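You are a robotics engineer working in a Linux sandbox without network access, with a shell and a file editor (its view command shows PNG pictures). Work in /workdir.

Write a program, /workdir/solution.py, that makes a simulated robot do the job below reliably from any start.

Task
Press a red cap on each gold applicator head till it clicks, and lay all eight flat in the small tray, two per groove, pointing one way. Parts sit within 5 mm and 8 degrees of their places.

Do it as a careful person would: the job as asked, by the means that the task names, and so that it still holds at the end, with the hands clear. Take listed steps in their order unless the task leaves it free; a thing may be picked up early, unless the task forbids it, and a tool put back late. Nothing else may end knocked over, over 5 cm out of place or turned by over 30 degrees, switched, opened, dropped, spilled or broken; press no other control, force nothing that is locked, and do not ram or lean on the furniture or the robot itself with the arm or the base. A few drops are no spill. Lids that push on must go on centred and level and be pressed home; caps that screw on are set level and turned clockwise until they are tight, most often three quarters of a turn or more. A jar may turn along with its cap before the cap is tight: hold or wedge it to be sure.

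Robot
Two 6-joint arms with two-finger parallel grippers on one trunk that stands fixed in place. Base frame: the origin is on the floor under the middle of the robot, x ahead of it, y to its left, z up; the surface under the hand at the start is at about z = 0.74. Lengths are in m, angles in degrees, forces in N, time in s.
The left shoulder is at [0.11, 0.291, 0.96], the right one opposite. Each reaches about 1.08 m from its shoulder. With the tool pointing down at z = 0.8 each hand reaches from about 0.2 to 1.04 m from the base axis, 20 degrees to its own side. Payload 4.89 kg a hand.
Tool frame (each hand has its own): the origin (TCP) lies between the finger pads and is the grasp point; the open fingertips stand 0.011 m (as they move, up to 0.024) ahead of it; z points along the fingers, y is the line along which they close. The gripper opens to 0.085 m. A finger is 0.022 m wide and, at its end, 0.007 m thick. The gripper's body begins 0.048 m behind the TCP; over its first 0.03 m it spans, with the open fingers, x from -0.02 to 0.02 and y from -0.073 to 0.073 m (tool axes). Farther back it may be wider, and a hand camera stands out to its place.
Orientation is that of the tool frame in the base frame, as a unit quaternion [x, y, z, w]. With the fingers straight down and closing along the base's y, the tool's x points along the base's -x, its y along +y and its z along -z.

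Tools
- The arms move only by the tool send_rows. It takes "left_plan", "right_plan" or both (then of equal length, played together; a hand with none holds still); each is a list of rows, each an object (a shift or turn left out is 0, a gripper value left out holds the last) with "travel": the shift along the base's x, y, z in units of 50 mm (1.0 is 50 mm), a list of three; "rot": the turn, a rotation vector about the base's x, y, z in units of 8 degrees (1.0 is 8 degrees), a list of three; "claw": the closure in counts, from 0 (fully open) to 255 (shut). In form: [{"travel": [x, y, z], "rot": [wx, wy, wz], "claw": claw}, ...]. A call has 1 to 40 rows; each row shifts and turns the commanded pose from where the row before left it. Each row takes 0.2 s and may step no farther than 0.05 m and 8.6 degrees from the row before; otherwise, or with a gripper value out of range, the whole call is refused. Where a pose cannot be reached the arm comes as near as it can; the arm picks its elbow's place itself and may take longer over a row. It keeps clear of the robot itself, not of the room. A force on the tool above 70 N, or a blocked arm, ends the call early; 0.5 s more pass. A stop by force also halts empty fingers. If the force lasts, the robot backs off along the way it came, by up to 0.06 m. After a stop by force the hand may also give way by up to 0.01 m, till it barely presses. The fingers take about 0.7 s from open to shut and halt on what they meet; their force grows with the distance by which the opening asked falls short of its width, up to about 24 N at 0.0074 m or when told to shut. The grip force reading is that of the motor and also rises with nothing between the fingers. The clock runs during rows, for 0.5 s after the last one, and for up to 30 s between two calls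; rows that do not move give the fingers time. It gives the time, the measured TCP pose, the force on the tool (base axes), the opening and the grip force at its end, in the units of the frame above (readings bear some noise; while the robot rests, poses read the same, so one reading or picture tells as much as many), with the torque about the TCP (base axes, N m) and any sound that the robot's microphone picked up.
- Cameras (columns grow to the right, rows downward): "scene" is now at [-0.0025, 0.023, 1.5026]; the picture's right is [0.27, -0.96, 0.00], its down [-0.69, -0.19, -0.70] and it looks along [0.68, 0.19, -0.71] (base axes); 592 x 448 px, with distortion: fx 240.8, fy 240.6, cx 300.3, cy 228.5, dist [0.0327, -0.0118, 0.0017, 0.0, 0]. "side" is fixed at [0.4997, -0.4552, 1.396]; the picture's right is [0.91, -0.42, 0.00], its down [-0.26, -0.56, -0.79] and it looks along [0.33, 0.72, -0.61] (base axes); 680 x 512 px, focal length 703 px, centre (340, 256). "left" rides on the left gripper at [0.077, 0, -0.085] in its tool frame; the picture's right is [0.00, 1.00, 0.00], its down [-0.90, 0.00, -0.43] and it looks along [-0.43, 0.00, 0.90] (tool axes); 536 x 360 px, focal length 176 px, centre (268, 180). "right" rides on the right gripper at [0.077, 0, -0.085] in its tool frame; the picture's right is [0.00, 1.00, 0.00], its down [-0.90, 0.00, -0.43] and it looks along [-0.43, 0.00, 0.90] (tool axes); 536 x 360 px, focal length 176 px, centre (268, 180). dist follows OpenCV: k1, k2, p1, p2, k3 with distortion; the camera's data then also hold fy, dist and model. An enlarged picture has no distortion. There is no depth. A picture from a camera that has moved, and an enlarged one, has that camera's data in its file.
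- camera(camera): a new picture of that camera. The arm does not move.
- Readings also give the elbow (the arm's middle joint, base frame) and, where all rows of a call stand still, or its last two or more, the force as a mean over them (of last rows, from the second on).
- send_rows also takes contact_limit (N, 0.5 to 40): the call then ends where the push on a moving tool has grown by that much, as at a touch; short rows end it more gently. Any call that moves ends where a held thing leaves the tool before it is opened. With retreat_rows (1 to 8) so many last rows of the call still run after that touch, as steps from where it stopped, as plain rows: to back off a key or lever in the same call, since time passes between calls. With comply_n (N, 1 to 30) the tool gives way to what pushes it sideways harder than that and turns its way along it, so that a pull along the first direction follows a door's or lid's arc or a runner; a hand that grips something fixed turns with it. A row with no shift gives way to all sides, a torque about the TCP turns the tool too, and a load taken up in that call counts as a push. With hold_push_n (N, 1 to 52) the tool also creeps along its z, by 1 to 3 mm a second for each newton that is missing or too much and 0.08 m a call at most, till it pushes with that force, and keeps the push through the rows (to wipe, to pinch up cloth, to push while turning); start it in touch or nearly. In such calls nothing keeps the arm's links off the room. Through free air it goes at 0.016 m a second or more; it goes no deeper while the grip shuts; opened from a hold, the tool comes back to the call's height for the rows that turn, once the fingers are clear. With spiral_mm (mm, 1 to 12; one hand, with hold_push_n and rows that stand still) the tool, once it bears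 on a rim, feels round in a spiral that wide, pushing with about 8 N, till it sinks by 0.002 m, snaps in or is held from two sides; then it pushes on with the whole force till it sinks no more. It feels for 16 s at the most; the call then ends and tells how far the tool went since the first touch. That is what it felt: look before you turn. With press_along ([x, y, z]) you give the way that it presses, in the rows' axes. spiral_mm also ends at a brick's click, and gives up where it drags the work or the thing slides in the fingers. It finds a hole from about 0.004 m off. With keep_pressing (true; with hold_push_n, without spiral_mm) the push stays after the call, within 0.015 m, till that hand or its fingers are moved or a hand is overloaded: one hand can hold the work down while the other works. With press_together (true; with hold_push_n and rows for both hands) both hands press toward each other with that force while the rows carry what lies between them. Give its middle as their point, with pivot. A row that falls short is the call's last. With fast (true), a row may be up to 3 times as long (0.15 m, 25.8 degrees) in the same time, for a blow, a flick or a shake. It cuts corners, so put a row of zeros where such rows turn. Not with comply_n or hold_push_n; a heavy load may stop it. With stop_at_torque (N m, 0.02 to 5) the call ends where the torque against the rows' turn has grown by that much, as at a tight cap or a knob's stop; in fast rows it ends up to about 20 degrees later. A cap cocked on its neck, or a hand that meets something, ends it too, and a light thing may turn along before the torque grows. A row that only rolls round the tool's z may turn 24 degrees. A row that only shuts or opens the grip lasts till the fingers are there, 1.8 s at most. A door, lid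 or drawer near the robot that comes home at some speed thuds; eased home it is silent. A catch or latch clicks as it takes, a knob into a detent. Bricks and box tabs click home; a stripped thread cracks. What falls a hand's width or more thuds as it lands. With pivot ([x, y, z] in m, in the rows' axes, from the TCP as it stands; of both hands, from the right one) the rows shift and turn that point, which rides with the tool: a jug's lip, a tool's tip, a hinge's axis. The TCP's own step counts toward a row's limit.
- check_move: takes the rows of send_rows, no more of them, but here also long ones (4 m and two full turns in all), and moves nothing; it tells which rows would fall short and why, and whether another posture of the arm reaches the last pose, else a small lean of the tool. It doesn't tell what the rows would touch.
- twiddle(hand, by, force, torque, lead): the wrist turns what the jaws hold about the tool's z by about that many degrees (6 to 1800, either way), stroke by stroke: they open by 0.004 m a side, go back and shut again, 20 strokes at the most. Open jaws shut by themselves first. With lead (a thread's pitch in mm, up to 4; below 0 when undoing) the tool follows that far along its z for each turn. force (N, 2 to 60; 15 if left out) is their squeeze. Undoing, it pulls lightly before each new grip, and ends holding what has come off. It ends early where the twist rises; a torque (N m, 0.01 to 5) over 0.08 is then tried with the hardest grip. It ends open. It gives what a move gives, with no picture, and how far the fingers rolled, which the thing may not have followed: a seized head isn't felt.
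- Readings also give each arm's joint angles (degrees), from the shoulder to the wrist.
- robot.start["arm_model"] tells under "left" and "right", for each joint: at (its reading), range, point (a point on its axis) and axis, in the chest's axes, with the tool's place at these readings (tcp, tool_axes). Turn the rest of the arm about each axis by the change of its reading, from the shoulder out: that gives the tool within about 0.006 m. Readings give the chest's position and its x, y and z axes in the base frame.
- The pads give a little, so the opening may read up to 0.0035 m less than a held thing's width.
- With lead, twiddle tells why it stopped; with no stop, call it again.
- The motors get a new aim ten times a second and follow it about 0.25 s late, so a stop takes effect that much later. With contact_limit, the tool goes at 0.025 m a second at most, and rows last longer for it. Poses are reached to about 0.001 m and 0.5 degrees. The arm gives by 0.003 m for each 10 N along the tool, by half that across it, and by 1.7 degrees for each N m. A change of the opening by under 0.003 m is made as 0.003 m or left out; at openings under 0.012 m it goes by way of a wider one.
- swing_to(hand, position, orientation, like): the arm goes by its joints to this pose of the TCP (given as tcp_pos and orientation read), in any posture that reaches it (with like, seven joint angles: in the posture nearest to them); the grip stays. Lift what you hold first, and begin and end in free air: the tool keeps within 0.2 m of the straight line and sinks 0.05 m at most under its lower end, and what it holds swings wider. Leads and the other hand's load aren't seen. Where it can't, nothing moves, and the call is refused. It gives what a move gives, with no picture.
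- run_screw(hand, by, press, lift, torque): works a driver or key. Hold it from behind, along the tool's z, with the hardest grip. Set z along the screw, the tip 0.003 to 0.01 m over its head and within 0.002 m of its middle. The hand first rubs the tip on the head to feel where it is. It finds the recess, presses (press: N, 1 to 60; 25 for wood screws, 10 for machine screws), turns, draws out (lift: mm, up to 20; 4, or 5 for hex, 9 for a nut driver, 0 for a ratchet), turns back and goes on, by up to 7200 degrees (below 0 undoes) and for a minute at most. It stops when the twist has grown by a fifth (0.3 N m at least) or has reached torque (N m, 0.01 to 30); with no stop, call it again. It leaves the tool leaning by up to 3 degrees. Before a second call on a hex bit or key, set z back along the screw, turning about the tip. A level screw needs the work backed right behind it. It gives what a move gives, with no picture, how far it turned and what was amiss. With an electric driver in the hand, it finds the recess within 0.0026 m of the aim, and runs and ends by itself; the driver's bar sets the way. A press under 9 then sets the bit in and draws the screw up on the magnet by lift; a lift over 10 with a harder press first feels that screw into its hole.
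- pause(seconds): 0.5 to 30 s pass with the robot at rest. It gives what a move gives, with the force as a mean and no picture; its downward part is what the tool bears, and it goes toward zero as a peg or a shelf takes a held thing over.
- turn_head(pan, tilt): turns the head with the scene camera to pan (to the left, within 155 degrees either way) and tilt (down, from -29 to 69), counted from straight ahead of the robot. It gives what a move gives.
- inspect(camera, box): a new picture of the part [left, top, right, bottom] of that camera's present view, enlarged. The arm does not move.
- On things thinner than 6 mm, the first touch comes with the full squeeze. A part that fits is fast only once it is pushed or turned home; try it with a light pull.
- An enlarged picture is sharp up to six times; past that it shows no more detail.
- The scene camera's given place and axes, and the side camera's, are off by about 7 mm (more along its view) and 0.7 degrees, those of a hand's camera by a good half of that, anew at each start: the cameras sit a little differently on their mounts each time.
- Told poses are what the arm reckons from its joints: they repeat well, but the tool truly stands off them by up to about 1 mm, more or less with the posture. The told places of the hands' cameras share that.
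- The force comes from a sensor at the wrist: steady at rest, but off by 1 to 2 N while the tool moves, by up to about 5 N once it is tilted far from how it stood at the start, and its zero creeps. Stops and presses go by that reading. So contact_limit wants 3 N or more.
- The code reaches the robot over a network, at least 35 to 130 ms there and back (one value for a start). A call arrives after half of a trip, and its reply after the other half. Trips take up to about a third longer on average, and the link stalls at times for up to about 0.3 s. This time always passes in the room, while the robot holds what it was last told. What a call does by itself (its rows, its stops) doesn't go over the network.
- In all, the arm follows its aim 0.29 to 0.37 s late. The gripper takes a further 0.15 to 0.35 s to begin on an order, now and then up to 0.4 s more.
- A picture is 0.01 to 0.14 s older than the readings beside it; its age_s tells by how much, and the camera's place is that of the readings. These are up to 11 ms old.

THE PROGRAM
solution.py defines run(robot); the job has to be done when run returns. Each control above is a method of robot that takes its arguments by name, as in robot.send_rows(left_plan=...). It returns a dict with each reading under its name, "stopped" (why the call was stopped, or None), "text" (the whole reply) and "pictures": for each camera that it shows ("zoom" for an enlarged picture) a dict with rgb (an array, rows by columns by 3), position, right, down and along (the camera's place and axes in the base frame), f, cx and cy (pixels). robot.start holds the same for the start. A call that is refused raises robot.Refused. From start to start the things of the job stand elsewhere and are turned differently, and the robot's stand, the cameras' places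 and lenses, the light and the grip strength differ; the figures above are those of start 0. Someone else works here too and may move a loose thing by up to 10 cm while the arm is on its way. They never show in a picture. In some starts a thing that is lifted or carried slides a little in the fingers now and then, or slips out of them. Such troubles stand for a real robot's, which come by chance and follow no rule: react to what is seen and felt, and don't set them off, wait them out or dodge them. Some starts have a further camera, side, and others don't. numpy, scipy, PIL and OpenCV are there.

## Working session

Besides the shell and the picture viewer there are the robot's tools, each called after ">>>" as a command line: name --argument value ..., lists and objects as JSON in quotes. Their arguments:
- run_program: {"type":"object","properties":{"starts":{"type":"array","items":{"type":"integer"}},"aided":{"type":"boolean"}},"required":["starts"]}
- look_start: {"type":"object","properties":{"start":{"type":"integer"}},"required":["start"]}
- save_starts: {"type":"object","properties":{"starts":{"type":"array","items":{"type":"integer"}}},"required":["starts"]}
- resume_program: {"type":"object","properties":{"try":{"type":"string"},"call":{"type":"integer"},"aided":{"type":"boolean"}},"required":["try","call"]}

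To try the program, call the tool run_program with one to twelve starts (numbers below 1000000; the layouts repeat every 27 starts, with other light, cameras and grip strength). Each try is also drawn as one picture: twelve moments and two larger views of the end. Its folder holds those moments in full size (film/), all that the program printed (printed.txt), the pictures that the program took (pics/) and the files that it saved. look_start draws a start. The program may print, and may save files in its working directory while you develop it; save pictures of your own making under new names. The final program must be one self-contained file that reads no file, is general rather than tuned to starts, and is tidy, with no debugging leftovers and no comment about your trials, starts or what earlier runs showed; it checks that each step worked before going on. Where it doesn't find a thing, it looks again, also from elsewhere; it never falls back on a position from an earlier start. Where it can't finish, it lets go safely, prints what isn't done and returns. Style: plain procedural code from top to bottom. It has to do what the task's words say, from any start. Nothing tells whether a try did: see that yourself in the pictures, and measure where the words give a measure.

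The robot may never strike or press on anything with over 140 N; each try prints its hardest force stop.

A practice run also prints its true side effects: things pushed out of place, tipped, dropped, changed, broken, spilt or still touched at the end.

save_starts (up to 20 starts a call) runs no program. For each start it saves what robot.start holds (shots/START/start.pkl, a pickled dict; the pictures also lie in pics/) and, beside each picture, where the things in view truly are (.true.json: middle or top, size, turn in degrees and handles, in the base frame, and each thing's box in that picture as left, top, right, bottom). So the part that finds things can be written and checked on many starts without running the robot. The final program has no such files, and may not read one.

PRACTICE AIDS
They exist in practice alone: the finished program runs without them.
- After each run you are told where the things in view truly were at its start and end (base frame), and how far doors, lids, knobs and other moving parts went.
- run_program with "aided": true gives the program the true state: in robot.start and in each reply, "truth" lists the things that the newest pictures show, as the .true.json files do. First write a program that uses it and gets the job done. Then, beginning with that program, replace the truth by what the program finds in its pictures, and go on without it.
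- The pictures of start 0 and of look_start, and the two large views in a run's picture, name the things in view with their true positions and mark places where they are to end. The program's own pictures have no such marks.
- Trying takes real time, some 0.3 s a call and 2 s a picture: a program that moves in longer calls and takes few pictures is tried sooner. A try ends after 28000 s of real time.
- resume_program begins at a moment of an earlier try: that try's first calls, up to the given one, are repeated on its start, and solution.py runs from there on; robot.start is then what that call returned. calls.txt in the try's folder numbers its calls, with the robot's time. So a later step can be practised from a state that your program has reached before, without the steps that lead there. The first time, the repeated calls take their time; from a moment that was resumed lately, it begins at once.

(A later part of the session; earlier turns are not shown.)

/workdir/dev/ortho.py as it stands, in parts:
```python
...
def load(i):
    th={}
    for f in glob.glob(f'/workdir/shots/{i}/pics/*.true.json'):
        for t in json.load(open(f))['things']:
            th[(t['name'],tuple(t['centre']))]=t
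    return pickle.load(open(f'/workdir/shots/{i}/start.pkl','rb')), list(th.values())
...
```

```bash
cd /workdir; cat solution.py; cat dev/ortho.py; cat dev/mont.py; cat dev/mont2.py
```

```text
import numpy as np, pickle, time
from scipy.spatial.transform import Rotation as Rot
S={}
def note(r):
    S['r']=r
    return r
def pose(h):
    r=S['r']; return np.array(r[h+'_tcp_pos']), Rot.from_quat(r[h+'_orientation']).as_matrix()
def down(yaw=0,tilt=0):
    # yaw about z of the standard pose, tilt about the tool's y
    return Rot.from_euler('z',yaw,degrees=True).as_matrix()@np.diag([-1.,1,-1])@Rot.from_euler('y',tilt,degrees=True).as_matrix()
def rows(p0,R0,p,R,claw=None,step=0.045,astep=8.0,n=None):
    d=np.array(p)-p0; w=np.degrees(Rot.from_matrix(R@R0.T).as_rotvec())
    n=n or max(1,int(np.ceil(max(np.linalg.norm(d)/step,np.linalg.norm(w)/astep))))
    row={'travel':(d/n/0.05).tolist(),'rot':(w/n/8).tolist()}
    if claw is not None: row['claw']=claw
    return [dict(row) for _ in range(n)]
CMD={}
def tip(g): return (-33+np.sqrt(57.15**2-(g*500-5.5)**2))/1000
def cnt(g): return float(np.clip((0.0853-g)/0.000333,0,255))
def go(robot,h,p,R=None,claw=None,step=0.045,astep=8.0,**k):
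    p0,R0=CMD.get(h) or pose(h)
    if R is None: R=R0
    p=np.array(p,float)
    pl=rows(p0,R0,p,R,claw,step,astep)
    for i in range(0,len(pl),40):
        t=time.time()
        r=note(robot.send_rows(**{h+'_plan':pl[i:i+40]},**k))
        if r['stopped']: break
    p1,R1=pose(h)
    CMD[h]=(p1,R1) if r['stopped'] else (p,R)
    print('go',h,np.round(p,4),'err',np.round((p1-p)*1000,1),np.round(np.degrees(Rot.from_matrix(R1@R.T).as_rotvec()),2),'t',r['t'],'F',r[h+'_wrist_force'],'gap',r[h+'_finger_gap'],r[h+'_grasp_force'],extra(r))
    return r
def claw(robot,h,c,n=1):
    r=note(robot.send_rows(**{h+'_plan':[{'claw':c}]*n}))
    print('claw',h,c,r[h+'_finger_gap'],r[h+'_grasp_force'],r[h+'_wrist_force'],r[h+'_tcp_pos'],r['t'],extra(r))
    return r
def proj(c,P):
    d=np.array(P)-c['position']; z=d@c['along']
    return np.stack([c['cx']+c['f']*(d@c['right'])/z,c['cy']+c['f']*(d@c['down'])/z],-1)
def zoom_at(robot,h,P,half=45,tag=None):
    p,R=pose(h)
    c=dict(position=p+R@[0.077,0,-0.085],right=R@[0,1,0],down=R@[-0.9026,0,-0.4305],along=R@[-0.4305,0,0.9026],f=176.2,cx=268,cy=180)
    u,v=proj(c,P)
    box=[int(u-half),int(v-half*0.67),int(u+half),int(v+half*0.67)]
    t=time.time()
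    r=robot.inspect(camera=h,box=box)
    z=r['pictures']['zoom']
    print('zoom',tag,box,z['rgb'].shape,z['f'],z['cx'],z['cy'],'real %.1f'%(time.time()-t))
    if tag: pickle.dump((z,S['r'][h+'_tcp_pos'],S['r'][h+'_orientation']),open(tag+'.pkl','wb'))
    return z
def truth(robot,name,near,cam='side'):
    r=robot.camera(camera=cam)
    L=[t for t in r['truth'] if name in t['name']]
    t=min(L,key=lambda t:np.linalg.norm(np.array(t['centre'])[:2]-near[:2]))
    print('truth',t['name'],t['centre'],t['yaw'],t['tilt'],t['foot_top_z'])
    return t
def extra(r):
    return [l for l in r['text'].split('\n') if not l.startswith(('left_','right_','chest','head pan','t:','left j','right j'))]
import sys, io
def run(robot):
    note(robot.start)
    L='left'; D={}
    so=sys.stdout; sys.stdout=open('log.txt','w')
    tr=robot.start['truth']
    T=[t for t in tr if 'tray' in t['name']][0]
    caps=[t for t in tr if 'cap' in t['name']]
    heads=[t for t in tr if 'head' in t['name']]
    D['truth']=tr; D['model']=robot.start['arm_model']
    Tc=np.array(T['centre']); ty=T['yaw']+90
    def shot(tag,P=None,half=45,box=None):
        if P is not None: z=zoom_at(robot,L,P,half)
        elif box is not None: z=robot.inspect(camera=L,box=box)['pictures']['zoom']
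        else: z=robot.camera(camera=L)['pictures'][L]
        D[tag]=(z,{k:v for k,v in S['r'].items() if k.startswith('left')})
    def still(): note(robot.send_rows(left_plan=[{}]))
    r=go(robot,'right',[0.42,-0.5,1.1])
    go(robot,L,[0.5,0.22,1.15],down(0,0),claw=0); still(); shot('o0')
    go(robot,L,[0.55,0.22,1.15],down(0,-20)); still(); shot('o1')
    x=min(Tc[0],0.75)
    for k,dy in enumerate([0.12,-0.15]):
        go(robot,L,[x-0.03,Tc[1]+dy,1.08],down(0,0)); still(); shot('o%d'%(k+2))
        shot('o%da'%(k+2),box=[40,0,308,230]); shot('o%db'%(k+2),box=[228,0,496,230])
    for k,yaw in enumerate([-135,-90,0,90,135]):
        if k==0: go(robot,L,Tc+[0,0,0.15],down(0,0))
        go(robot,L,Tc+[0,0,0.15],down(yaw)); still(); shot('k%d'%k,Tc,150)
    go(robot,L,Tc+[-0.03,0,0.13],down(90,20)); still(); shot('k5',Tc,150)
    go(robot,L,Tc+[-0.03,0,0.13],down(0,20)); still(); shot('k6',Tc,150)
    go(robot,L,Tc+[-0.03,0,0.10],down(-90,-15)); still(); shot('k7',Tc,150)
    hs=[h for h in heads if h['centre'][1]<Tc[1]+0.17 and np.hypot(h['centre'][0]-0.06,h['centre'][1]-0.42)<0.88 and h['centre'][0]<Tc[0]+0.12][:3]
    for k,h in enumerate(hs):
        H=np.array(h['centre']); yaw=(h['yaw']+180)%180-90
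        go(robot,L,H+[0,0,0.06],down(0),claw=cnt(0.045))
        for j,(yw,dz) in enumerate([(yaw,0.055),(yaw-90*np.sign(yaw),0.075)]):
            go(robot,L,H+[0,0,dz],down(yw)); still(); shot('h%d_%d'%(k,j),H,60)
    best=None
    for dx in np.arange(-0.12,0.08,0.01):
        for dy in list(np.arange(0.13,0.2,0.01))+list(np.arange(-0.26,-0.13,0.01)):
            W=Tc+[dx,dy,0]
            if np.hypot(W[0]-0.06,W[1]-0.42)>0.88: continue
            d=min(np.linalg.norm(W-h['centre']) for h in heads)
            if best is None or d>best[0]: best=(d,W)
    W=best[1]; W[2]=0.74
    go(robot,L,W+[0,0,0.07],down(0),claw=255)
    shut=S['r']['left_grasp_force']
    go(robot,L,W+[0,0,0.03],down(0))
    r=go(robot,L,W+[0,0,0.015],down(0),step=0.001,contact_limit=3)
    D['touch']=(r['left_tcp_pos'],r['left_wrist_force'],r['left_finger_gap'])
    go(robot,L,W+[0,0,0.07],down(0),claw=cnt(0.047))
    Rz=Rot.from_euler('z',ty,degrees=True).as_matrix()
    cs=[c for c in caps if abs((Rz.T@(np.array(c['centre'])-Tc))[0]+0.027)<0.01]
    for k,c in enumerate(cs):
        C=np.array(c['centre'])
        go(robot,L,C+[0,0,0.06],down(ty),claw=cnt(0.047)); still(); shot('c%d'%k,C,70)
        z=0.7555+tip(0.042)
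        go(robot,L,[C[0],C[1],z],step=0.01)
        claw(robot,L,cnt(0.038))
        go(robot,L,[C[0],C[1],z+0.035],step=0.01)
        V=W+[0.025-0.05*k,0,0]
        go(robot,L,[V[0],V[1],z+0.035],down(0)); still(); shot('ch%d'%k,V+[0,0,0.05],60)
        go(robot,L,[V[0],V[1],z-0.002],step=0.01)
        claw(robot,L,cnt(0.055))
        go(robot,L,[V[0],V[1],z+0.035]); still(); shot('ct%d'%k,V+[0,0,0.009],60)
    for k,yaw in enumerate([-90,90]):
        go(robot,L,W+[0,0,0.07],down(yaw)); still(); shot('cv%d'%k,W+[0,0,0.009],80)
    G=Tc+Rz@[-0.027,0,0]
    for k,(yaw,off) in enumerate([(90,0.03),(0,0.06),(-90,0.03)]):
        R=down(ty+yaw)
        go(robot,L,G+[0,0,0.075]-R[:,0]*off,R,claw=0); still(); shot('g%d'%k,G,100)
    D['truth1']=robot.camera(camera='left')['truth']
    pickle.dump(D,open('data.pkl','wb'))
    sys.stdout.close(); sys.stdout=so
    print('RES shut',shut,'touch',D['touch'])
import pickle, json, glob, numpy as np, cv2
def load(i):
    th={}
    for f in glob.glob(f'/workdir/shots/{i}/pics/*.true.json'):
        for t in json.load(open(f))['things']:
            th[(t['name'],tuple(t['centre']))]=t
    return pickle.load(open(f'/workdir/shots/{i}/start.pkl','rb')), list(th.values())
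def proj(c,P):
    d=P-c['position']; z=d@c['along']; x=(d@c['right'])/z; y=(d@c['down'])/z
    if 'dist' in c:
        k1,k2,p1,p2,k3=c['dist']; r=x*x+y*y; g=1+k1*r+k2*r*r+k3*r**3
        x,y=x*g+2*p1*x*y+p2*(r+2*x*x), y*g+p1*(r+2*y*y)+2*p2*x*y
    return np.stack([c['cx']+c['f']*x,c['cy']+c.get('fy',c['f'])*y],-1), z
if __name__=='__main__':
    ims=[]
    for i in [0,2,5,7,9,14,19,26,21]:
        s,th=load(i); T=[t for t in th if 'tray' in t['name']][0]
        a=np.radians(T['yaw']+90); R=np.array([[np.cos(a),-np.sin(a)],[np.sin(a),np.cos(a)]])
        X,Y=np.meshgrid(np.arange(0.55,-0.35,-0.002),np.arange(0.6,-0.5,-0.002),indexing='ij')
        P=np.stack([X,Y],-1)@R.T+T['centre'][:2]; P=np.dstack([P,np.full(X.shape,0.74)])
        uv,z=proj(s['pictures']['scene'],P)
        im=cv2.remap(s['pictures']['scene']['rgb'],uv[...,0].astype('f4')-.5,uv[...,1].astype('f4')-.5,cv2.INTER_CUBIC)
        for k in range(-5,7):
            cv2.line(im,(300-50*k,0),(300-50*k,450),(255,255,0),1); cv2.line(im,(0,275-50*k),(550,275-50*k),(255,255,0),1)
        cv2.putText(im,str(i),(5,20),0,0.7,(255,0,0),2)
        ims.append(im)
    cv2.imwrite('/workdir/a.png',np.vstack([np.hstack(ims[k:k+3]) for k in (0,3,6)])[...,::-1])
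    allh=[]
    for i in range(27):
        s,th=load(i); T=[t for t in th if 'tray' in t['name']][0]
        a=np.radians(T['yaw']+90); R=np.array([[np.cos(a),-np.sin(a)],[np.sin(a),np.cos(a)]])
        H=np.array([t['centre'][:2] for t in th if 'head' in t['name']]); q=(H-T['centre'][:2])@R
        dl=np.linalg.norm(H-[0.06,0.42],axis=1); dr=np.linalg.norm(H-[0.06,-0.42],axis=1)
        far=T['centre'][:2]+R@[0.081,-0.028]
        print(i,q.min(0).round(3),q.max(0).round(3),'far cap %.3f'%np.linalg.norm(far-[0.06,0.42]),[(round(a,3),round(b,3)) for a,b in zip(dl.tolist(),dr.tolist()) if a>0.9])
import sys,pickle
from PIL import Image
d=sys.argv[1]; names=sys.argv[2:]
n=len(names); c=min(3,n); r=(n+c-1)//c
W=Image.new('RGB',(536*c,360*r))
for i,k in enumerate(names):
    im=Image.open(f'{d}/pics/{k}') if k.endswith('png') else Image.fromarray(pickle.load(open(f'{d}/{k}.pkl','rb'))[0]['rgb'])
    W.paste(im.resize((536,360)),((i%c)*536,(i//c)*360))
W.save('/workdir/a.png')
import sys,pickle
from PIL import Image
starts=sys.argv[1].split(','); names=sys.argv[2:]
n=len(names)
sc=1 if n<=3 else 3/n
w,h=int(536*sc),int(360*sc)
W=Image.new('RGB',(w*n,h*len(starts)))
for j,s in enumerate(starts):
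    D=pickle.load(open(f'/workdir/runs/007_start{s}/data.pkl','rb'))
    for i,k in enumerate(names):
        if k in D: W.paste(Image.fromarray(D[k][0]['rgb']).resize((w,h),Image.LANCZOS),(i*w,j*h))
W.save('/workdir/a.png')
```

View /workdir/start0/pics/000_scene.png

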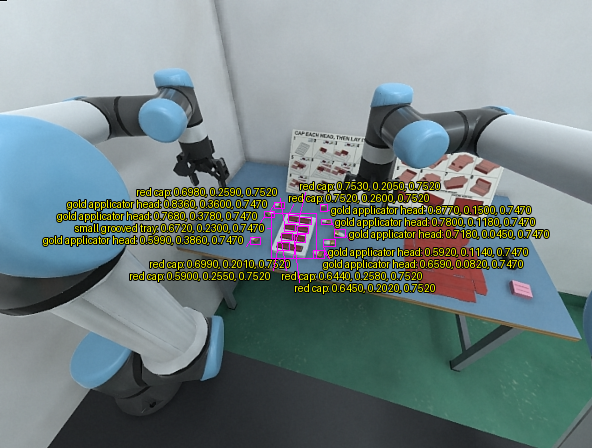

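```bash
cd /workdir; python3 dev/mont2.py 0,7,19 o0 h0_0 g0; cp a.png b.png; python3 dev/mont2.py 0,7,19 c0 ch0 cv0
```

```text
(no output)
```

View /workdir/b.png

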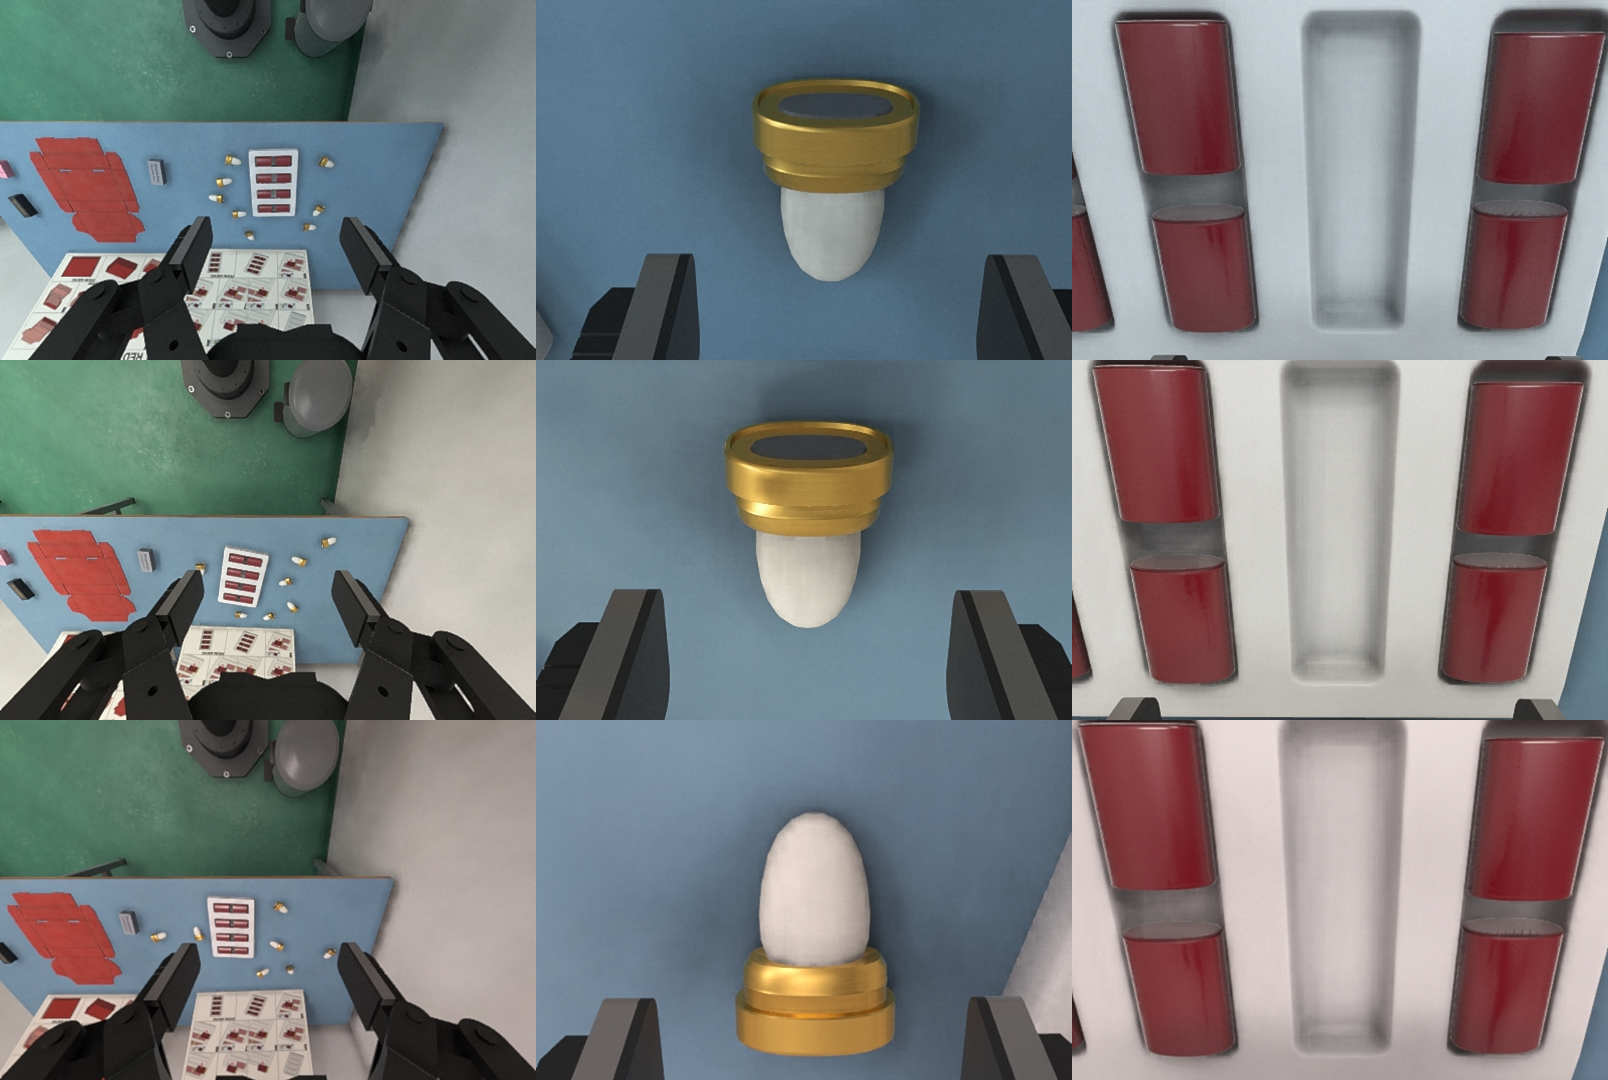

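View /workdir/a.png

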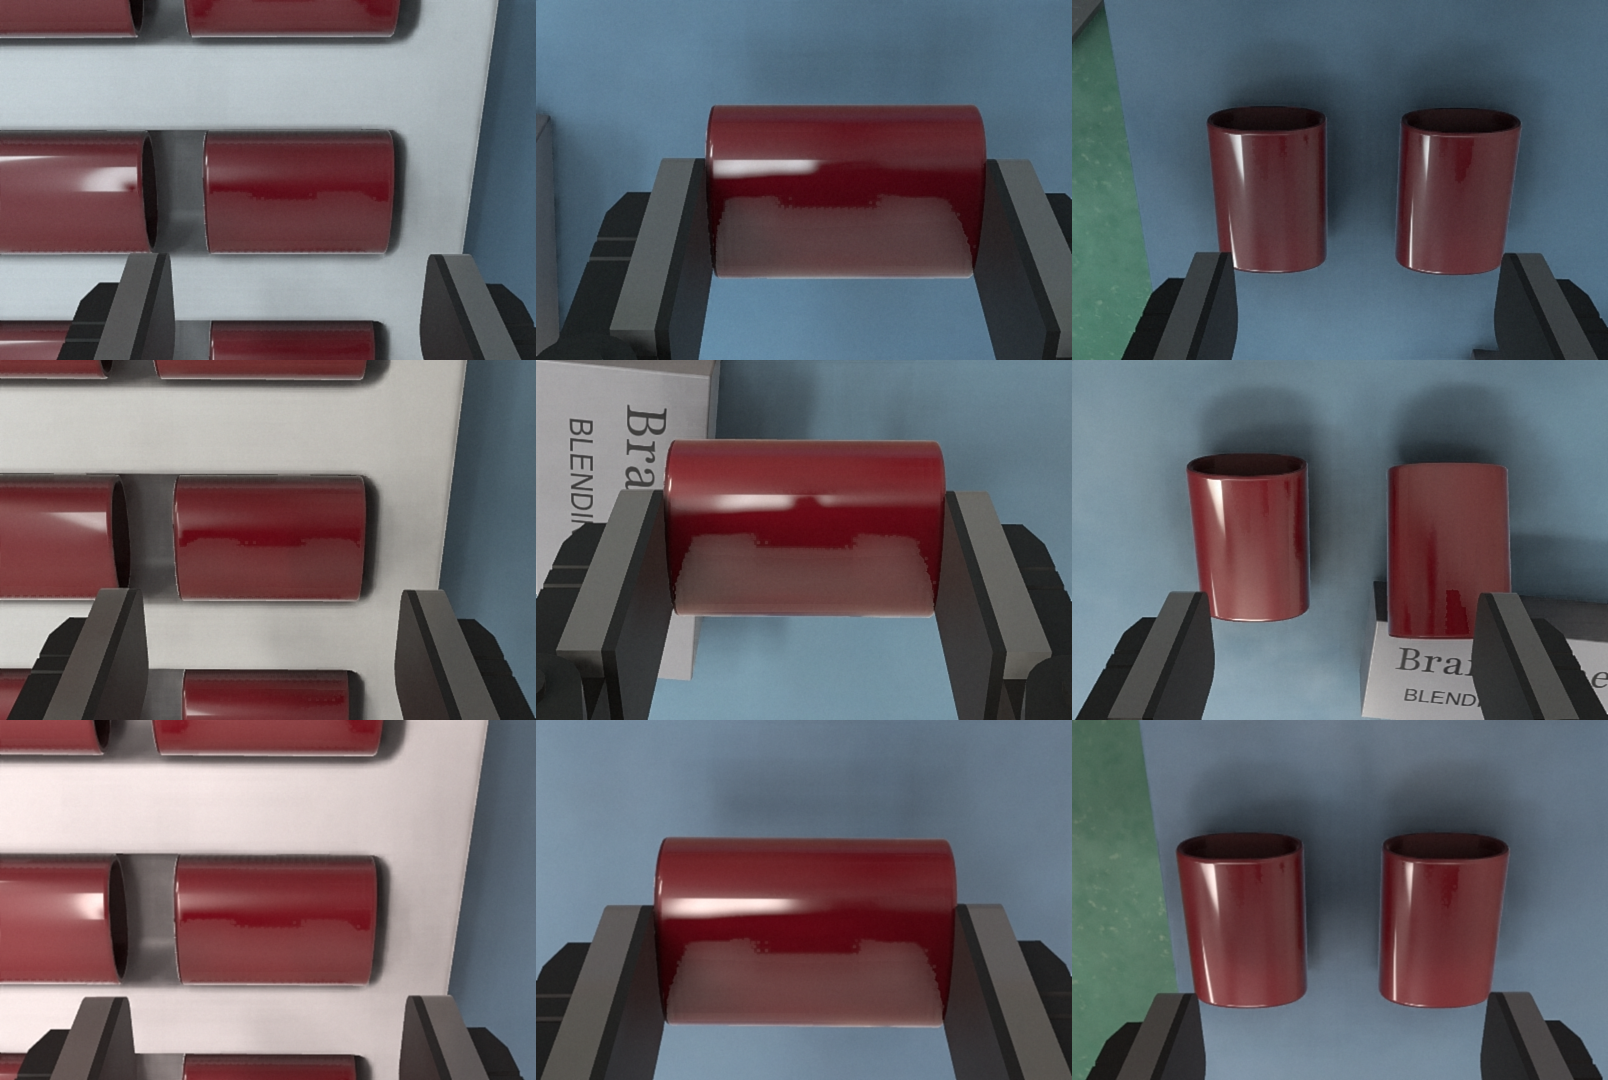

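```bash
cd /workdir; python3 dev/mont2.py 2,12 k1 k2 k7; python3 -c "
import pickle,numpy as np
np.set_printoptions(precision=4,suppress=True)
D=pickle.load(open('runs/007_start0/data.pkl','rb'))
m=D['model']['left']
print(m if not isinstance(m,dict) else {k:v for k,v in m.items()})
for s in [0,2,5,7,12,19]:
    D=pickle.load(open(f'runs/007_start{s}/data.pkl','rb')); p=D['o0'][0]; print(s,p['f'],p['cx'],p['cy'],p.keys(),D['k1'][0]['f'],D['k1'][0]['cx'],D['k1'][0]['cy'],D['k1'][0]['rgb'].shape,D['o2a'][0]['rgb'].shape,D['o2a'][0]['f'])
print([ (t['name'],t['size']) for t in D['truth']][:12])
"
```

```text
{'at': [-21.18, -4.86, 0.0, 106.82, 101.94, 89.96, -21.16], 'range': [[-170.0, 170.0], [-95.0, 112.0], [0.0, 0.0], [2.0, 164.0], [-66.0, 273.0], [-170.0, 170.0], [-175.0, 175.0]], 'point': [[0.06, 0.42, 0.0], [0.1099, 0.2913, 0.0], [0.1099, 0.2913, 0.0], [0.029, 0.4005, 0.4235], [0.3866, 0.539, 0.3422], [0.4324, 0.4206, 0.3422], [0.5257, 0.4566, 0.2421]], 'axis': [[0.0, 0.0, -1.0], [-0.3613, 0.9325, 0.0], [0.0, 0.0, 0.0], [-0.3613, 0.9325, 0.0], [0.3613, -0.9325, 0.0], [0.9325, 0.3613, -0.0004], [0.0001, 0.0008, 1.0]], 'slides': [False, False, False, False, False, False, False], 'tcp': [0.5257, 0.4565, 0.1001], 'tool_axes': [[-1.0, -0.0003, 0.0002], [-0.0003, 1.0, -0.0008], [-0.0001, -0.0008, -1.0]]}
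0 176.2 268.0 180.0 dict_keys(['position', 'right', 'down', 'along', 'f', 'cx', 'cy', 'age_s', 'rgb']) 314.7 268.0 222.0 (360, 536, 3) (360, 536, 3) 275.7
2 176.2 268.0 180.0 dict_keys(['position', 'right', 'down', 'along', 'f', 'cx', 'cy', 'age_s', 'rgb']) 314.7 268.0 222.0 (360, 536, 3) (360, 536, 3) 275.7
5 176.2 268.0 180.0 dict_keys(['position', 'right', 'down', 'along', 'f', 'cx', 'cy', 'age_s', 'rgb']) 314.7 268.0 222.0 (360, 536, 3) (360, 536, 3) 275.7
7 176.2 268.0 180.0 dict_keys(['position', 'right', 'down', 'along', 'f', 'cx', 'cy', 'age_s', 'rgb']) 314.7 269.8 222.0 (360, 536, 3) (360, 536, 3) 275.7
12 176.2 268.0 180.0 dict_keys(['position', 'right', 'down', 'along', 'f', 'cx', 'cy', 'age_s', 'rgb']) 314.7 269.8 222.0 (360, 536, 3) (360, 536, 3) 275.7
19 176.2 268.0 180.0 dict_keys(['position', 'right', 'down', 'along', 'f', 'cx', 'cy', 'age_s', 'rgb']) 314.7 269.8 220.2 (360, 536, 3) (360, 536, 3) 275.7
[('small grooved tray', [0.141, 0.227, 0.014]), ('gold applicator head', [0.031, 0.018, 0.044]), ('gold applicator head', [0.031, 0.018, 0.044]), ('gold applicator head', [0.031, 0.018, 0.044]), ('gold applicator head', [0.031, 0.018, 0.044]), ('gold applicator head', [0.031, 0.018, 0.044]), ('gold applicator head', [0.031, 0.018, 0.044]), ('gold applicator head', [0.031, 0.018, 0.044]), ('gold applicator head', [0.031, 0.018, 0.044]), ('red cap', [0.031, 0.018, 0.042]), ('red cap', [0.031, 0.018, 0.042]), ('red cap', [0.031, 0.018, 0.042])]
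```

View /workdir/a.png

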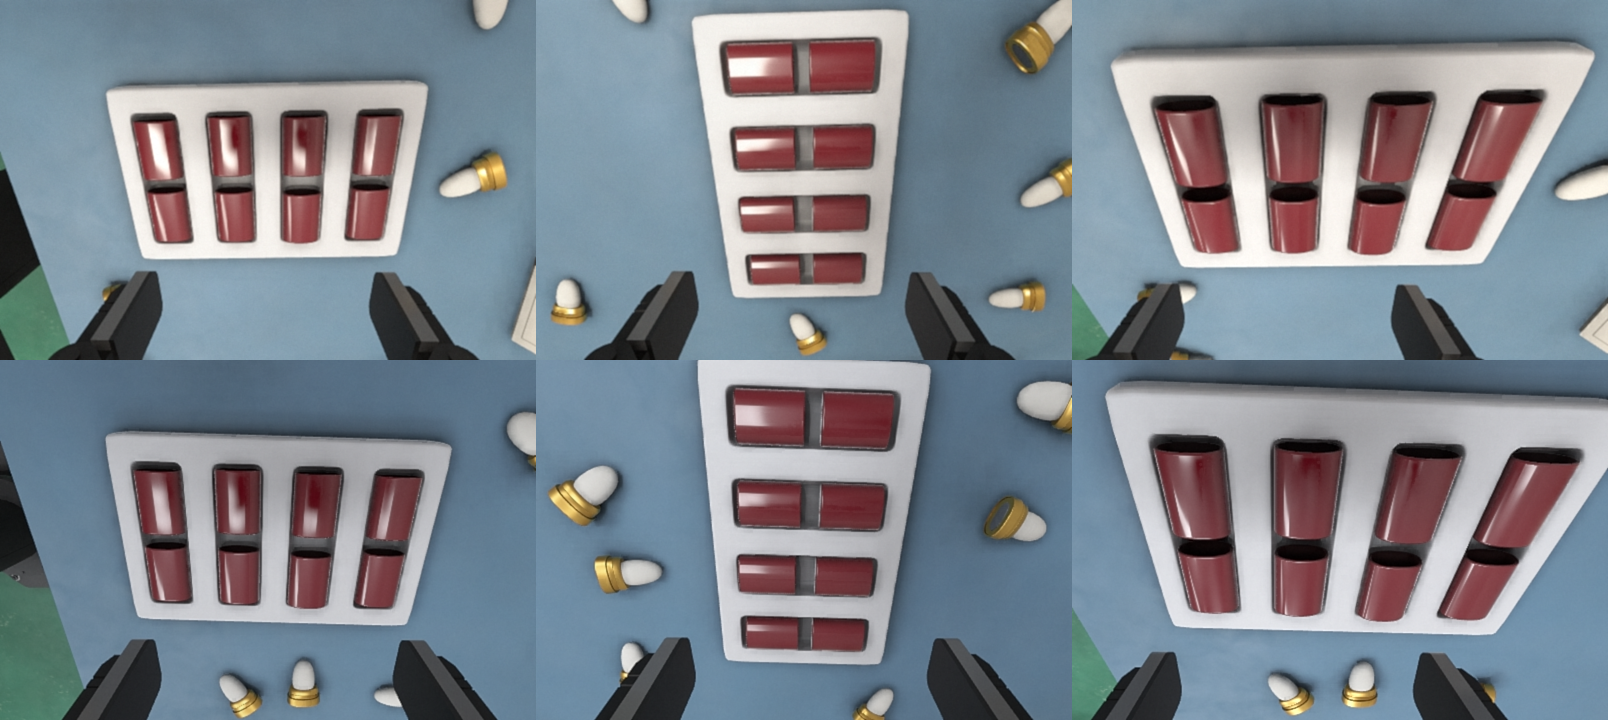

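```bash
cd /workdir; cat > dev/v1.py <<'EOF'
import pickle, numpy as np, cv2, itertools
from scipy import ndimage as ndi
from scipy.optimize import least_squares
from scipy.spatial.transform import Rotation as Rot
np.set_printoptions(precision=2,suppress=True,linewidth=200)
def turn(ax,a): return Rot.from_euler(ax,a,degrees=True).as_matrix()
def tip(g): return -0.033+np.sqrt(0.05715**2-(g/2-0.0055)**2)
def chroma(rgb):
    a=np.log(cv2.GaussianBlur(rgb.astype('f4'),(0,0),0.7)+4)
    return a[...,0]-a[...,1], a[...,2]-a[...,1], a[...,1]
def balance(rgb):
    u,v,g=chroma(rgb); m=(v-u>0.22)&(v>0.04)
    return np.median(u[m])+0.215, np.median(v[m])-0.135
def fixed(V,fix):
    return dict(V,eye=V['eye0']+fix[:3]@V['axes0'],axes=Rot.from_rotvec(fix[3:]).as_matrix()@V['axes0'])
def project(V,P):
    q=(P-V['eye'])@V['axes'].T
    return V['c']+V['f']*q[...,:2]/np.maximum(q[...,2:],0.005)
def corners(*r): return np.array(list(itertools.product(*r)),float)
def paint(shape,uv):
    m=np.zeros(shape,'u1'); cv2.fillConvexPoly(m,cv2.convexHull(np.round(uv).astype('i4')),1); return m>0
def mkview(p,r,wb,fix):
    u,v,g=chroma(p['rgb']); u=u-wb[0]; v=v-wb[1]
    V=fixed(dict(rgb=p['rgb'].astype('f4'),eye0=np.array(p['position']),axes0=np.array([p['right'],p['down'],p['along']]),f=p['f'],c=np.array([p['cx'],p['cy']])-.5),fix)
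    P=np.array(r['left_tcp_pos']); R=Rot.from_quat(r['left_orientation']).as_matrix(); gap=r['left_finger_gap']; h=gap/2
    hid=paint(u.shape,project(V,P+corners((-.04,.035),(-.05,.05),(-.06,-.048))@R.T))
    for s in (-1,1):
        q=np.r_[corners((-.012,.012),(s*(h-.001),s*(h+.014)),(-.02,tip(gap)+.001)),corners((-.02,.02),(s*min(h,.012),s*(h+.04)),(-.055,-.04))]
        hid|=paint(u.shape,project(V,P+q@R.T))
    table=(v-u>0.18)&(v>0.03)&~hid
    lvl=np.median(g[table]) if table.sum()>500 else np.percentile(g,80)-.4
    gold=(v<-0.2)&(u>-0.12)&(u<0.15-v)&~hid
    V.update(hidden=hid,table=table,gold=gold,red=(u>0.17)&(v>-0.2)&~gold&~hid,white=(v-u<=0.18)&(v>=-0.2)&(u<0.17)&(g>lvl-0.2)&~hid,u=u,v=v,g=g)
    return V
def sample(im,uv):
    return cv2.remap(im,uv.reshape(-1,1,2).astype('f4'),None,cv2.INTER_LINEAR,borderMode=cv2.BORDER_REPLICATE).reshape(uv.shape[:-1]+im.shape[2:])
def outline(V,mask,beyond,n=120):
    cs=cv2.findContours(mask.astype('u1'),cv2.RETR_EXTERNAL,cv2.CHAIN_APPROX_NONE)[0]
    if not cs: return np.zeros((0,2))
    c=max(cs,key=len)[:,0].astype(float)
    t=np.roll(c,-3,0)-np.roll(c,3,0); nn=np.c_[-t[:,1],t[:,0]]/np.maximum(np.hypot(*t.T),1e-6)[:,None]
    k=max(1,len(c)//n); c=c[::k]; nn=nn[::k]
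    b=beyond.astype('f4'); b[:2]=b[-2:]=0; b[:,:2]=b[:,-2:]=0
    keep=sample(b,c+3*nn)>0.5
    s=np.linspace(-3,4,15)
    pr=sample(V['rgb'],c[:,None]+s[:,None]*nn[:,None])
    d=pr[:,:1]-pr[:,-1:]
    sh=np.clip(((pr-pr[:,-1:])*d).sum(2)/((d*d).sum(2)+1),0,1)
    return (c+(-3.25+0.5*sh.sum(1))[:,None]*nn)[keep]
def outside(V,pts,P):
    h=cv2.convexHull(project(V,P).astype('f4'),returnPoints=False)[:,0]
    h=project(V,P[h]); e=np.roll(h,-1,0)-h
    n=np.c_[e[:,1],-e[:,0]]/np.maximum(np.hypot(*e.T),1e-9)[:,None]
    return (pts@n.T-(h*n).sum(1)).max(1)*((P.mean(0)-V['eye'])@V['axes'][2])/V['f']*1000
def slab(L=0.227,W=0.141,r=0.004,ch=0.0):
    a=np.radians(np.arange(0,360,22.5)+1e-3); a=np.r_[a,np.radians([89.99,179.99,269.99,359.99])]
    out=[]
    for z,i in ((0,0),(0.014-ch,0),(0.014,ch)):
        out.append(np.c_[np.sign(np.cos(a))*(L/2-r)+(r-i)*np.cos(a),np.sign(np.sin(a))*(W/2-r)+(r-i)*np.sin(a),np.full(len(a),z)])
    return np.concatenate(out)
def biggest(mask,region):
    n,lab=cv2.connectedComponents(mask.astype('u1'),connectivity=4)
    c=np.bincount(lab[region],minlength=n); c[0]=0
    return lab==c.argmax() if c.max() else np.zeros_like(mask)
def load(s):
    D=pickle.load(open(f'runs/007_start{s}/data.pkl','rb')); return D,balance(D['o2'][0]['rgb'])
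def calib(D,wb,keys,free=(),size=(0.227,0.141,0.004,0.001)):
    T=[t for t in D['truth'] if 'tray' in t['name']][0]
    x=np.r_[T['centre'][:2],T['yaw']+90,np.zeros(6),size]
    Vs=[mkview(*D[k],wb,np.zeros(6)) for k in keys]
    mod=lambda x: slab(*x[9:])@turn('z',x[2]).T+[x[0],x[1],0.74]
    Es=[outline(V,biggest(V['white'],paint(V['u'].shape,project(V,mod(x)))),V['table']) for V in Vs]
    w=np.array([1 if i in free else 1e6 for i in range(4)])
    f=lambda x: np.r_[np.concatenate([outside(fixed(V,x[3:9]),E,mod(x)) for V,E in zip(Vs,Es)]),(x[9:]-size)*w,x[6:9]*50]
    for sc,loss in ((2,'soft_l1'),(0.3,'cauchy')):
        x=least_squares(f,x,loss=loss,f_scale=sc,x_scale=[1e-3,1e-3,.5]+[1e-3]*3+[5e-3]*3+[1e-3]*4,diff_step=None).x
    print('tray',(x[:2]-T['centre'][:2])*1000,round(x[2]-T['yaw']-90,2),'cam',x[3:6]*1000,np.degrees(x[6:9]),'size',x[9:]*1000,'med',np.array([np.median(np.abs(outside(fixed(V,x[3:9]),E,mod(x)))) for V,E in zip(Vs,Es)]),[len(E) for E in Es][:3])
    return x
if __name__=='__main__':
    out={}
    for s in [0,2,5,7,12,19]:
        D,wb=load(s); print('==',s,'touch %.1f'%(D['touch'][0][2]*1000-763.8))
        K=['k%d'%i for i in range(8)]
        calib(D,wb,K,(0,1,2,3)); out[s]=calib(D,wb,K); calib(D,wb,K[:5])
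    pickle.dump(out,open('dev/cal.pkl','wb'))
EOF
time python3 dev/v1.py
```

```text
== 0 touch -0.2
tray [-0.76  1.5 ] 0.3 cam [-4.71 -1.95  4.58] [-0.12  0.28  0.13] size [223.49 138.65   7.63   0.  ] med [0.12 0.14 0.12 0.27 0.08 0.18 0.19 0.15] [116, 136, 105]
tray [-0.7   1.58] 0.5 cam [-5.45 -3.2   1.65] [0.13 0.12 0.32] size [227. 141.   4.   1.] med [0.16 0.12 0.22 0.31 0.13 0.23 0.35 0.21] [116, 136, 105]
tray [-0.75  1.54] 0.28 cam [-4.64 -1.51  1.79] [-0.21  0.31  0.12] size [227. 141.   4.   1.] med [0.18 0.13 0.14 0.31 0.11] [116, 136, 105]
== 2 touch 0.0
tray [ 0.38 -0.31] 0.62 cam [ 0.5   0.03 -7.96] [ 0.23 -0.06  0.34] size [226.84 140.58   1.48   2.42] med [0.1  0.2  0.13 0.22 0.09 0.13 0.17 0.1 ] [113, 130, 132]
tray [ 0.41 -0.24] 0.68 cam [ 0.11 -0.36 -9.5 ] [ 0.42 -0.13  0.39] size [227. 141.   4.   1.] med [0.16 0.24 0.2  0.13 0.17 0.41 0.25 0.19] [113, 130, 132]
tray [ 0.41 -0.24] 0.24 cam [ 0.55  1.47 -9.42] [ 0.06  0.02 -0.01] size [227. 141.   4.   1.] med [0.13 0.21 0.13 0.16 0.12] [113, 130, 132]
== 5 touch 0.2
tray [-0.07  0.2 ] 0.23 cam [ 3.16  0.03 -8.44] [ 0.2  -0.14  0.14] size [225.02 139.6    1.15   1.35] med [0.09 0.24 0.1  0.15 0.08 0.09 0.16 0.13] [136, 129, 130]
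tray [-0.05  0.24] 0.27 cam [  3.12  -0.34 -11.02] [ 0.35 -0.16  0.18] size [227. 141.   4.   1.] med [0.12 0.17 0.17 0.14 0.1  0.42 0.39 0.14] [136, 129, 130]
tray [-0.07  0.22] 0.09 cam [  3.3    0.56 -10.99] [ 0.17 -0.09  0.  ] size [227. 141.   4.   1.] med [0.12 0.19 0.11 0.11 0.09] [136, 129, 130]
== 7 touch 1.0
tray [-0.25 -0.51] 0.07 cam [-0.25  3.22  5.47] [-0.57 -0.1   0.33] size [224.22 139.13   7.2    0.  ] med [0.14 0.14 0.14 0.2  0.2  0.13 0.18 0.38] [129, 130, 114]
tray [-0.13 -0.49] 0.06 cam [-0.34  2.12  3.18] [-0.36 -0.13  0.34] size [227. 141.   4.   1.] med [0.13 0.18 0.21 0.28 0.15 0.13 0.21 0.48] [129, 130, 114]
tray [-0.22 -0.5 ] -0.31 cam [0.04 3.93 3.48] [-0.72  0.02 -0.02] size [227. 141.   4.   1.] med [0.14 0.2  0.18 0.24 0.25] [129, 130, 114]
== 12 touch 1.2
tray [ 1.24 -1.24] 0.46 cam [-2.15  0.57  7.27] [0.03 0.16 0.29] size [224.99 139.56   7.59   0.  ] med [0.11 0.18 0.16 0.26 0.15 0.09 0.2  0.33] [118, 119, 93]
tray [ 1.31 -1.23] 0.42 cam [-2.14 -0.14  5.87] [0.14 0.17 0.26] size [227. 141.   4.   1.] med [0.11 0.16 0.22 0.29 0.14 0.14 0.15 0.43] [118, 119, 93]
tray [ 1.28 -1.26] 0.38 cam [-2.51  1.15  6.03] [-0.12  0.1   0.2 ] size [227. 141.   4.   1.] med [0.14 0.22 0.16 0.21 0.21] [118, 119, 93]
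== 19 touch -0.9
tray [-1.39  1.07] 0.18 cam [-1.01 -3.35 13.43] [-0.29 -0.2  -0.18] size [224.02 138.89   7.31   1.18] med [0.11 0.17 0.13 0.23 0.11 0.1  0.1  0.25] [119, 117, 96]
tray [-1.28  1.14] 0.32 cam [-1.53 -4.06  9.98] [-0.05 -0.32 -0.06] size [227. 141.   4.   1.] med [0.15 0.22 0.26 0.33 0.12 0.61 0.38 0.17] [119, 117, 96]
tray [-1.46  1.09] 0.2 cam [-0.49 -2.53 10.28] [-0.36 -0.09 -0.12] size [227. 141.   4.   1.] med [0.21 0.16 0.17 0.21 0.18] [119, 117, 96]
real	0m11.143s
user	0m18.182s
sys	0m0.476s
```

```bash
cd /workdir; python3 - <<'EOF'
import re
s=open('dev/v1.py').read()
s=s.replace("""    h=cv2.convexHull(project(V,P).astype('f4'),returnPoints=False)[:,0]
    h=project(V,P[h]); e=np.roll(h,-1,0)-h""","""    h=project(V,P); h=h[cv2.convexHull(h.astype('f4'),returnPoints=False)[:,0]]; e=np.roll(h,-1,0)-h""")
s=s.replace("(pts@n.T-(h*n).sum(1)).max(1)","(pts@n.T-(h@n.T).max(0)).max(1)")
s=s.replace("""    a=np.radians(np.arange(0,360,22.5)+1e-3); a=np.r_[a,np.radians([89.99,179.99,269.99,359.99])]""","""    a=np.radians(np.r_[np.arange(1e-3,360,90),np.arange(45,360,90),np.arange(89.999,360,90)])""")
s=s.replace("for z,i in ((0,0),(0.014-ch,0),(0.014,ch)):","for z,i in ((0,0),(0.014,ch)):")
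s=s.replace("""    f=lambda x: np.r_[""","""    sc0=np.array([1e-3,1e-3,.5]+[1e-3]*3+[5e-3]*3+[1e-3]*4)
    f=lambda x: np.r_[""")
s=s.replace("""x=least_squares(f,x,loss=loss,f_scale=sc,x_scale=[1e-3,1e-3,.5]+[1e-3]*3+[5e-3]*3+[1e-3]*4,diff_step=None).x""","""x=x+(least_squares(lambda d:f(x+(d-1)*sc0),np.ones(13),loss=loss,f_scale=sc,diff_step=1e-3).x-1)*sc0""")
s=s.replace("size=(0.227,0.141,0.004,0.001)","size=(0.227,0.141,0.005,0.001)").replace("w=np.array([1 if i in free else 1e6","w=np.array([1 if i in free else 1e5")
s=s.replace("calib(D,wb,K,(0,1,2,3)); out[s]=calib(D,wb,K); calib(D,wb,K[:5])","calib(D,wb,K,(0,1,2,3)); out[s]=calib(D,wb,K,(2,3))")
open('dev/v1.py','w').write(s)
EOF
time python3 dev/v1.py; python3 - <<'EOF'
import sys; sys.path.insert(0,'/workdir/dev')
from v1 import *
cal=pickle.load(open('dev/cal.pkl','rb')); ims=[]
for s in (0,2):
  D,wb=load(s); x=cal[s]; print([t for t in D['truth'] if 'tray' in t['name']][0]['yaw'])
  for k in ('k2','k7'):
    V=mkview(*D[k],wb,x[3:9]); M=slab(*x[9:])@turn('z',x[2]).T+[x[0],x[1],0.74]
    E=outline(V,biggest(V['white'],paint(V['u'].shape,project(V,M))),V['table']); r=outside(V,E,M)
    im=cv2.resize(D[k][0]['rgb'],None,fx=1.5,fy=1.5,interpolation=cv2.INTER_CUBIC)
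    im[cv2.resize(V['hidden'].astype('u1'),None,fx=1.5,fy=1.5)>0,1]=90
    for e,q in zip(E,r): cv2.circle(im,tuple(np.round((e+.5)*1.5-.5).astype(int).tolist()),2,(255,0,0) if q>.3 else (0,0,255) if q<-.3 else (0,255,0),-1)
    ims.append(im)
cv2.imwrite('a.png',np.vstack([np.hstack(ims[:2]),np.hstack(ims[2:])])[...,::-1])
EOF
```

```text
== 0 touch -0.2
tray [-0.73  1.49] 0.35 cam [-4.99 -2.54  3.4 ] [0.   0.22 0.17] size [226.14 140.69   7.28   0.8 ] med [0.13 0.08 0.08 0.16 0.1  0.1  0.12 0.1 ] [116, 136, 105]
tray [-0.72  1.49] 0.38 cam [-5.12 -2.55  2.82] [0.01 0.19 0.2 ] size [227.   141.     7.42   0.87] med [0.16 0.11 0.09 0.15 0.12 0.07 0.12 0.13] [116, 136, 105]
== 2 touch 0.0
tray [ 0.38 -0.21] 0.61 cam [ 1.05  0.64 -8.29] [0.22 0.06 0.34] size [226.87 140.85   7.14   0.8 ] med [0.12 0.12 0.12 0.19 0.18 0.22 0.12 0.11] [113, 130, 132]
tray [ 0.38 -0.22] 0.6 cam [ 1.04  0.59 -8.35] [0.23 0.06 0.33] size [227.   141.     7.2    0.85] med [0.11 0.12 0.11 0.19 0.18 0.21 0.12 0.1 ] [113, 130, 132]
== 5 touch 0.2
tray [-0.08  0.2 ] 0.15 cam [ 3.46  0.48 -8.32] [ 0.18 -0.06  0.05] size [224.32 139.23   6.9    0.24] med [0.09 0.16 0.1  0.14 0.12 0.07 0.15 0.13] [136, 129, 130]
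tray [-0.04  0.25] 0.21 cam [  3.51   0.05 -10.22] [ 0.28 -0.07  0.11] size [227.   141.     7.31   0.72] med [0.11 0.21 0.14 0.18 0.12 0.17 0.19 0.13] [136, 129, 130]
== 7 touch 1.0
tray [-0.21 -0.61] 0.03 cam [-0.66  1.92  3.85] [-0.3  -0.18  0.29] size [227.77 141.9    7.45   1.1 ] med [0.08 0.12 0.11 0.1  0.12 0.14 0.1  0.17] [129, 130, 114]
tray [-0.26 -0.61] 0.05 cam [-0.75  2.24  4.66] [-0.38 -0.2   0.31] size [227.   141.     7.35   0.96] med [0.15 0.13 0.13 0.1  0.18 0.25 0.1  0.26] [129, 130, 114]
== 12 touch 1.2
tray [ 1.29 -1.26] 0.43 cam [-2.2   0.22  6.48] [0.1  0.16 0.27] size [227.09 141.25   7.44   0.7 ] med [0.11 0.08 0.13 0.15 0.1  0.07 0.17 0.27] [118, 119, 93]
tray [ 1.28 -1.27] 0.44 cam [-2.25  0.36  6.62] [0.07 0.15 0.27] size [227.   141.     7.41   0.65] med [0.13 0.09 0.12 0.16 0.12 0.08 0.14 0.32] [118, 119, 93]
== 19 touch -0.9
tray [-1.38  1.04] 0.11 cam [-0.92 -3.16 13.1 ] [-0.26 -0.17 -0.24] size [224.48 139.51   7.64   0.62] med [0.13 0.1  0.13 0.16 0.07 0.15 0.09 0.27] [119, 117, 96]
tray [-1.31  1.02] 0.16 cam [-1.41 -3.73 11.37] [-0.13 -0.28 -0.21] size [227.   141.     7.65   1.02] med [0.14 0.13 0.15 0.15 0.2  0.17 0.23 0.18] [119, 117, 96]
-89.0
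-89.0
real	0m7.411s
user	0m13.285s
sys	0m0.403s
```

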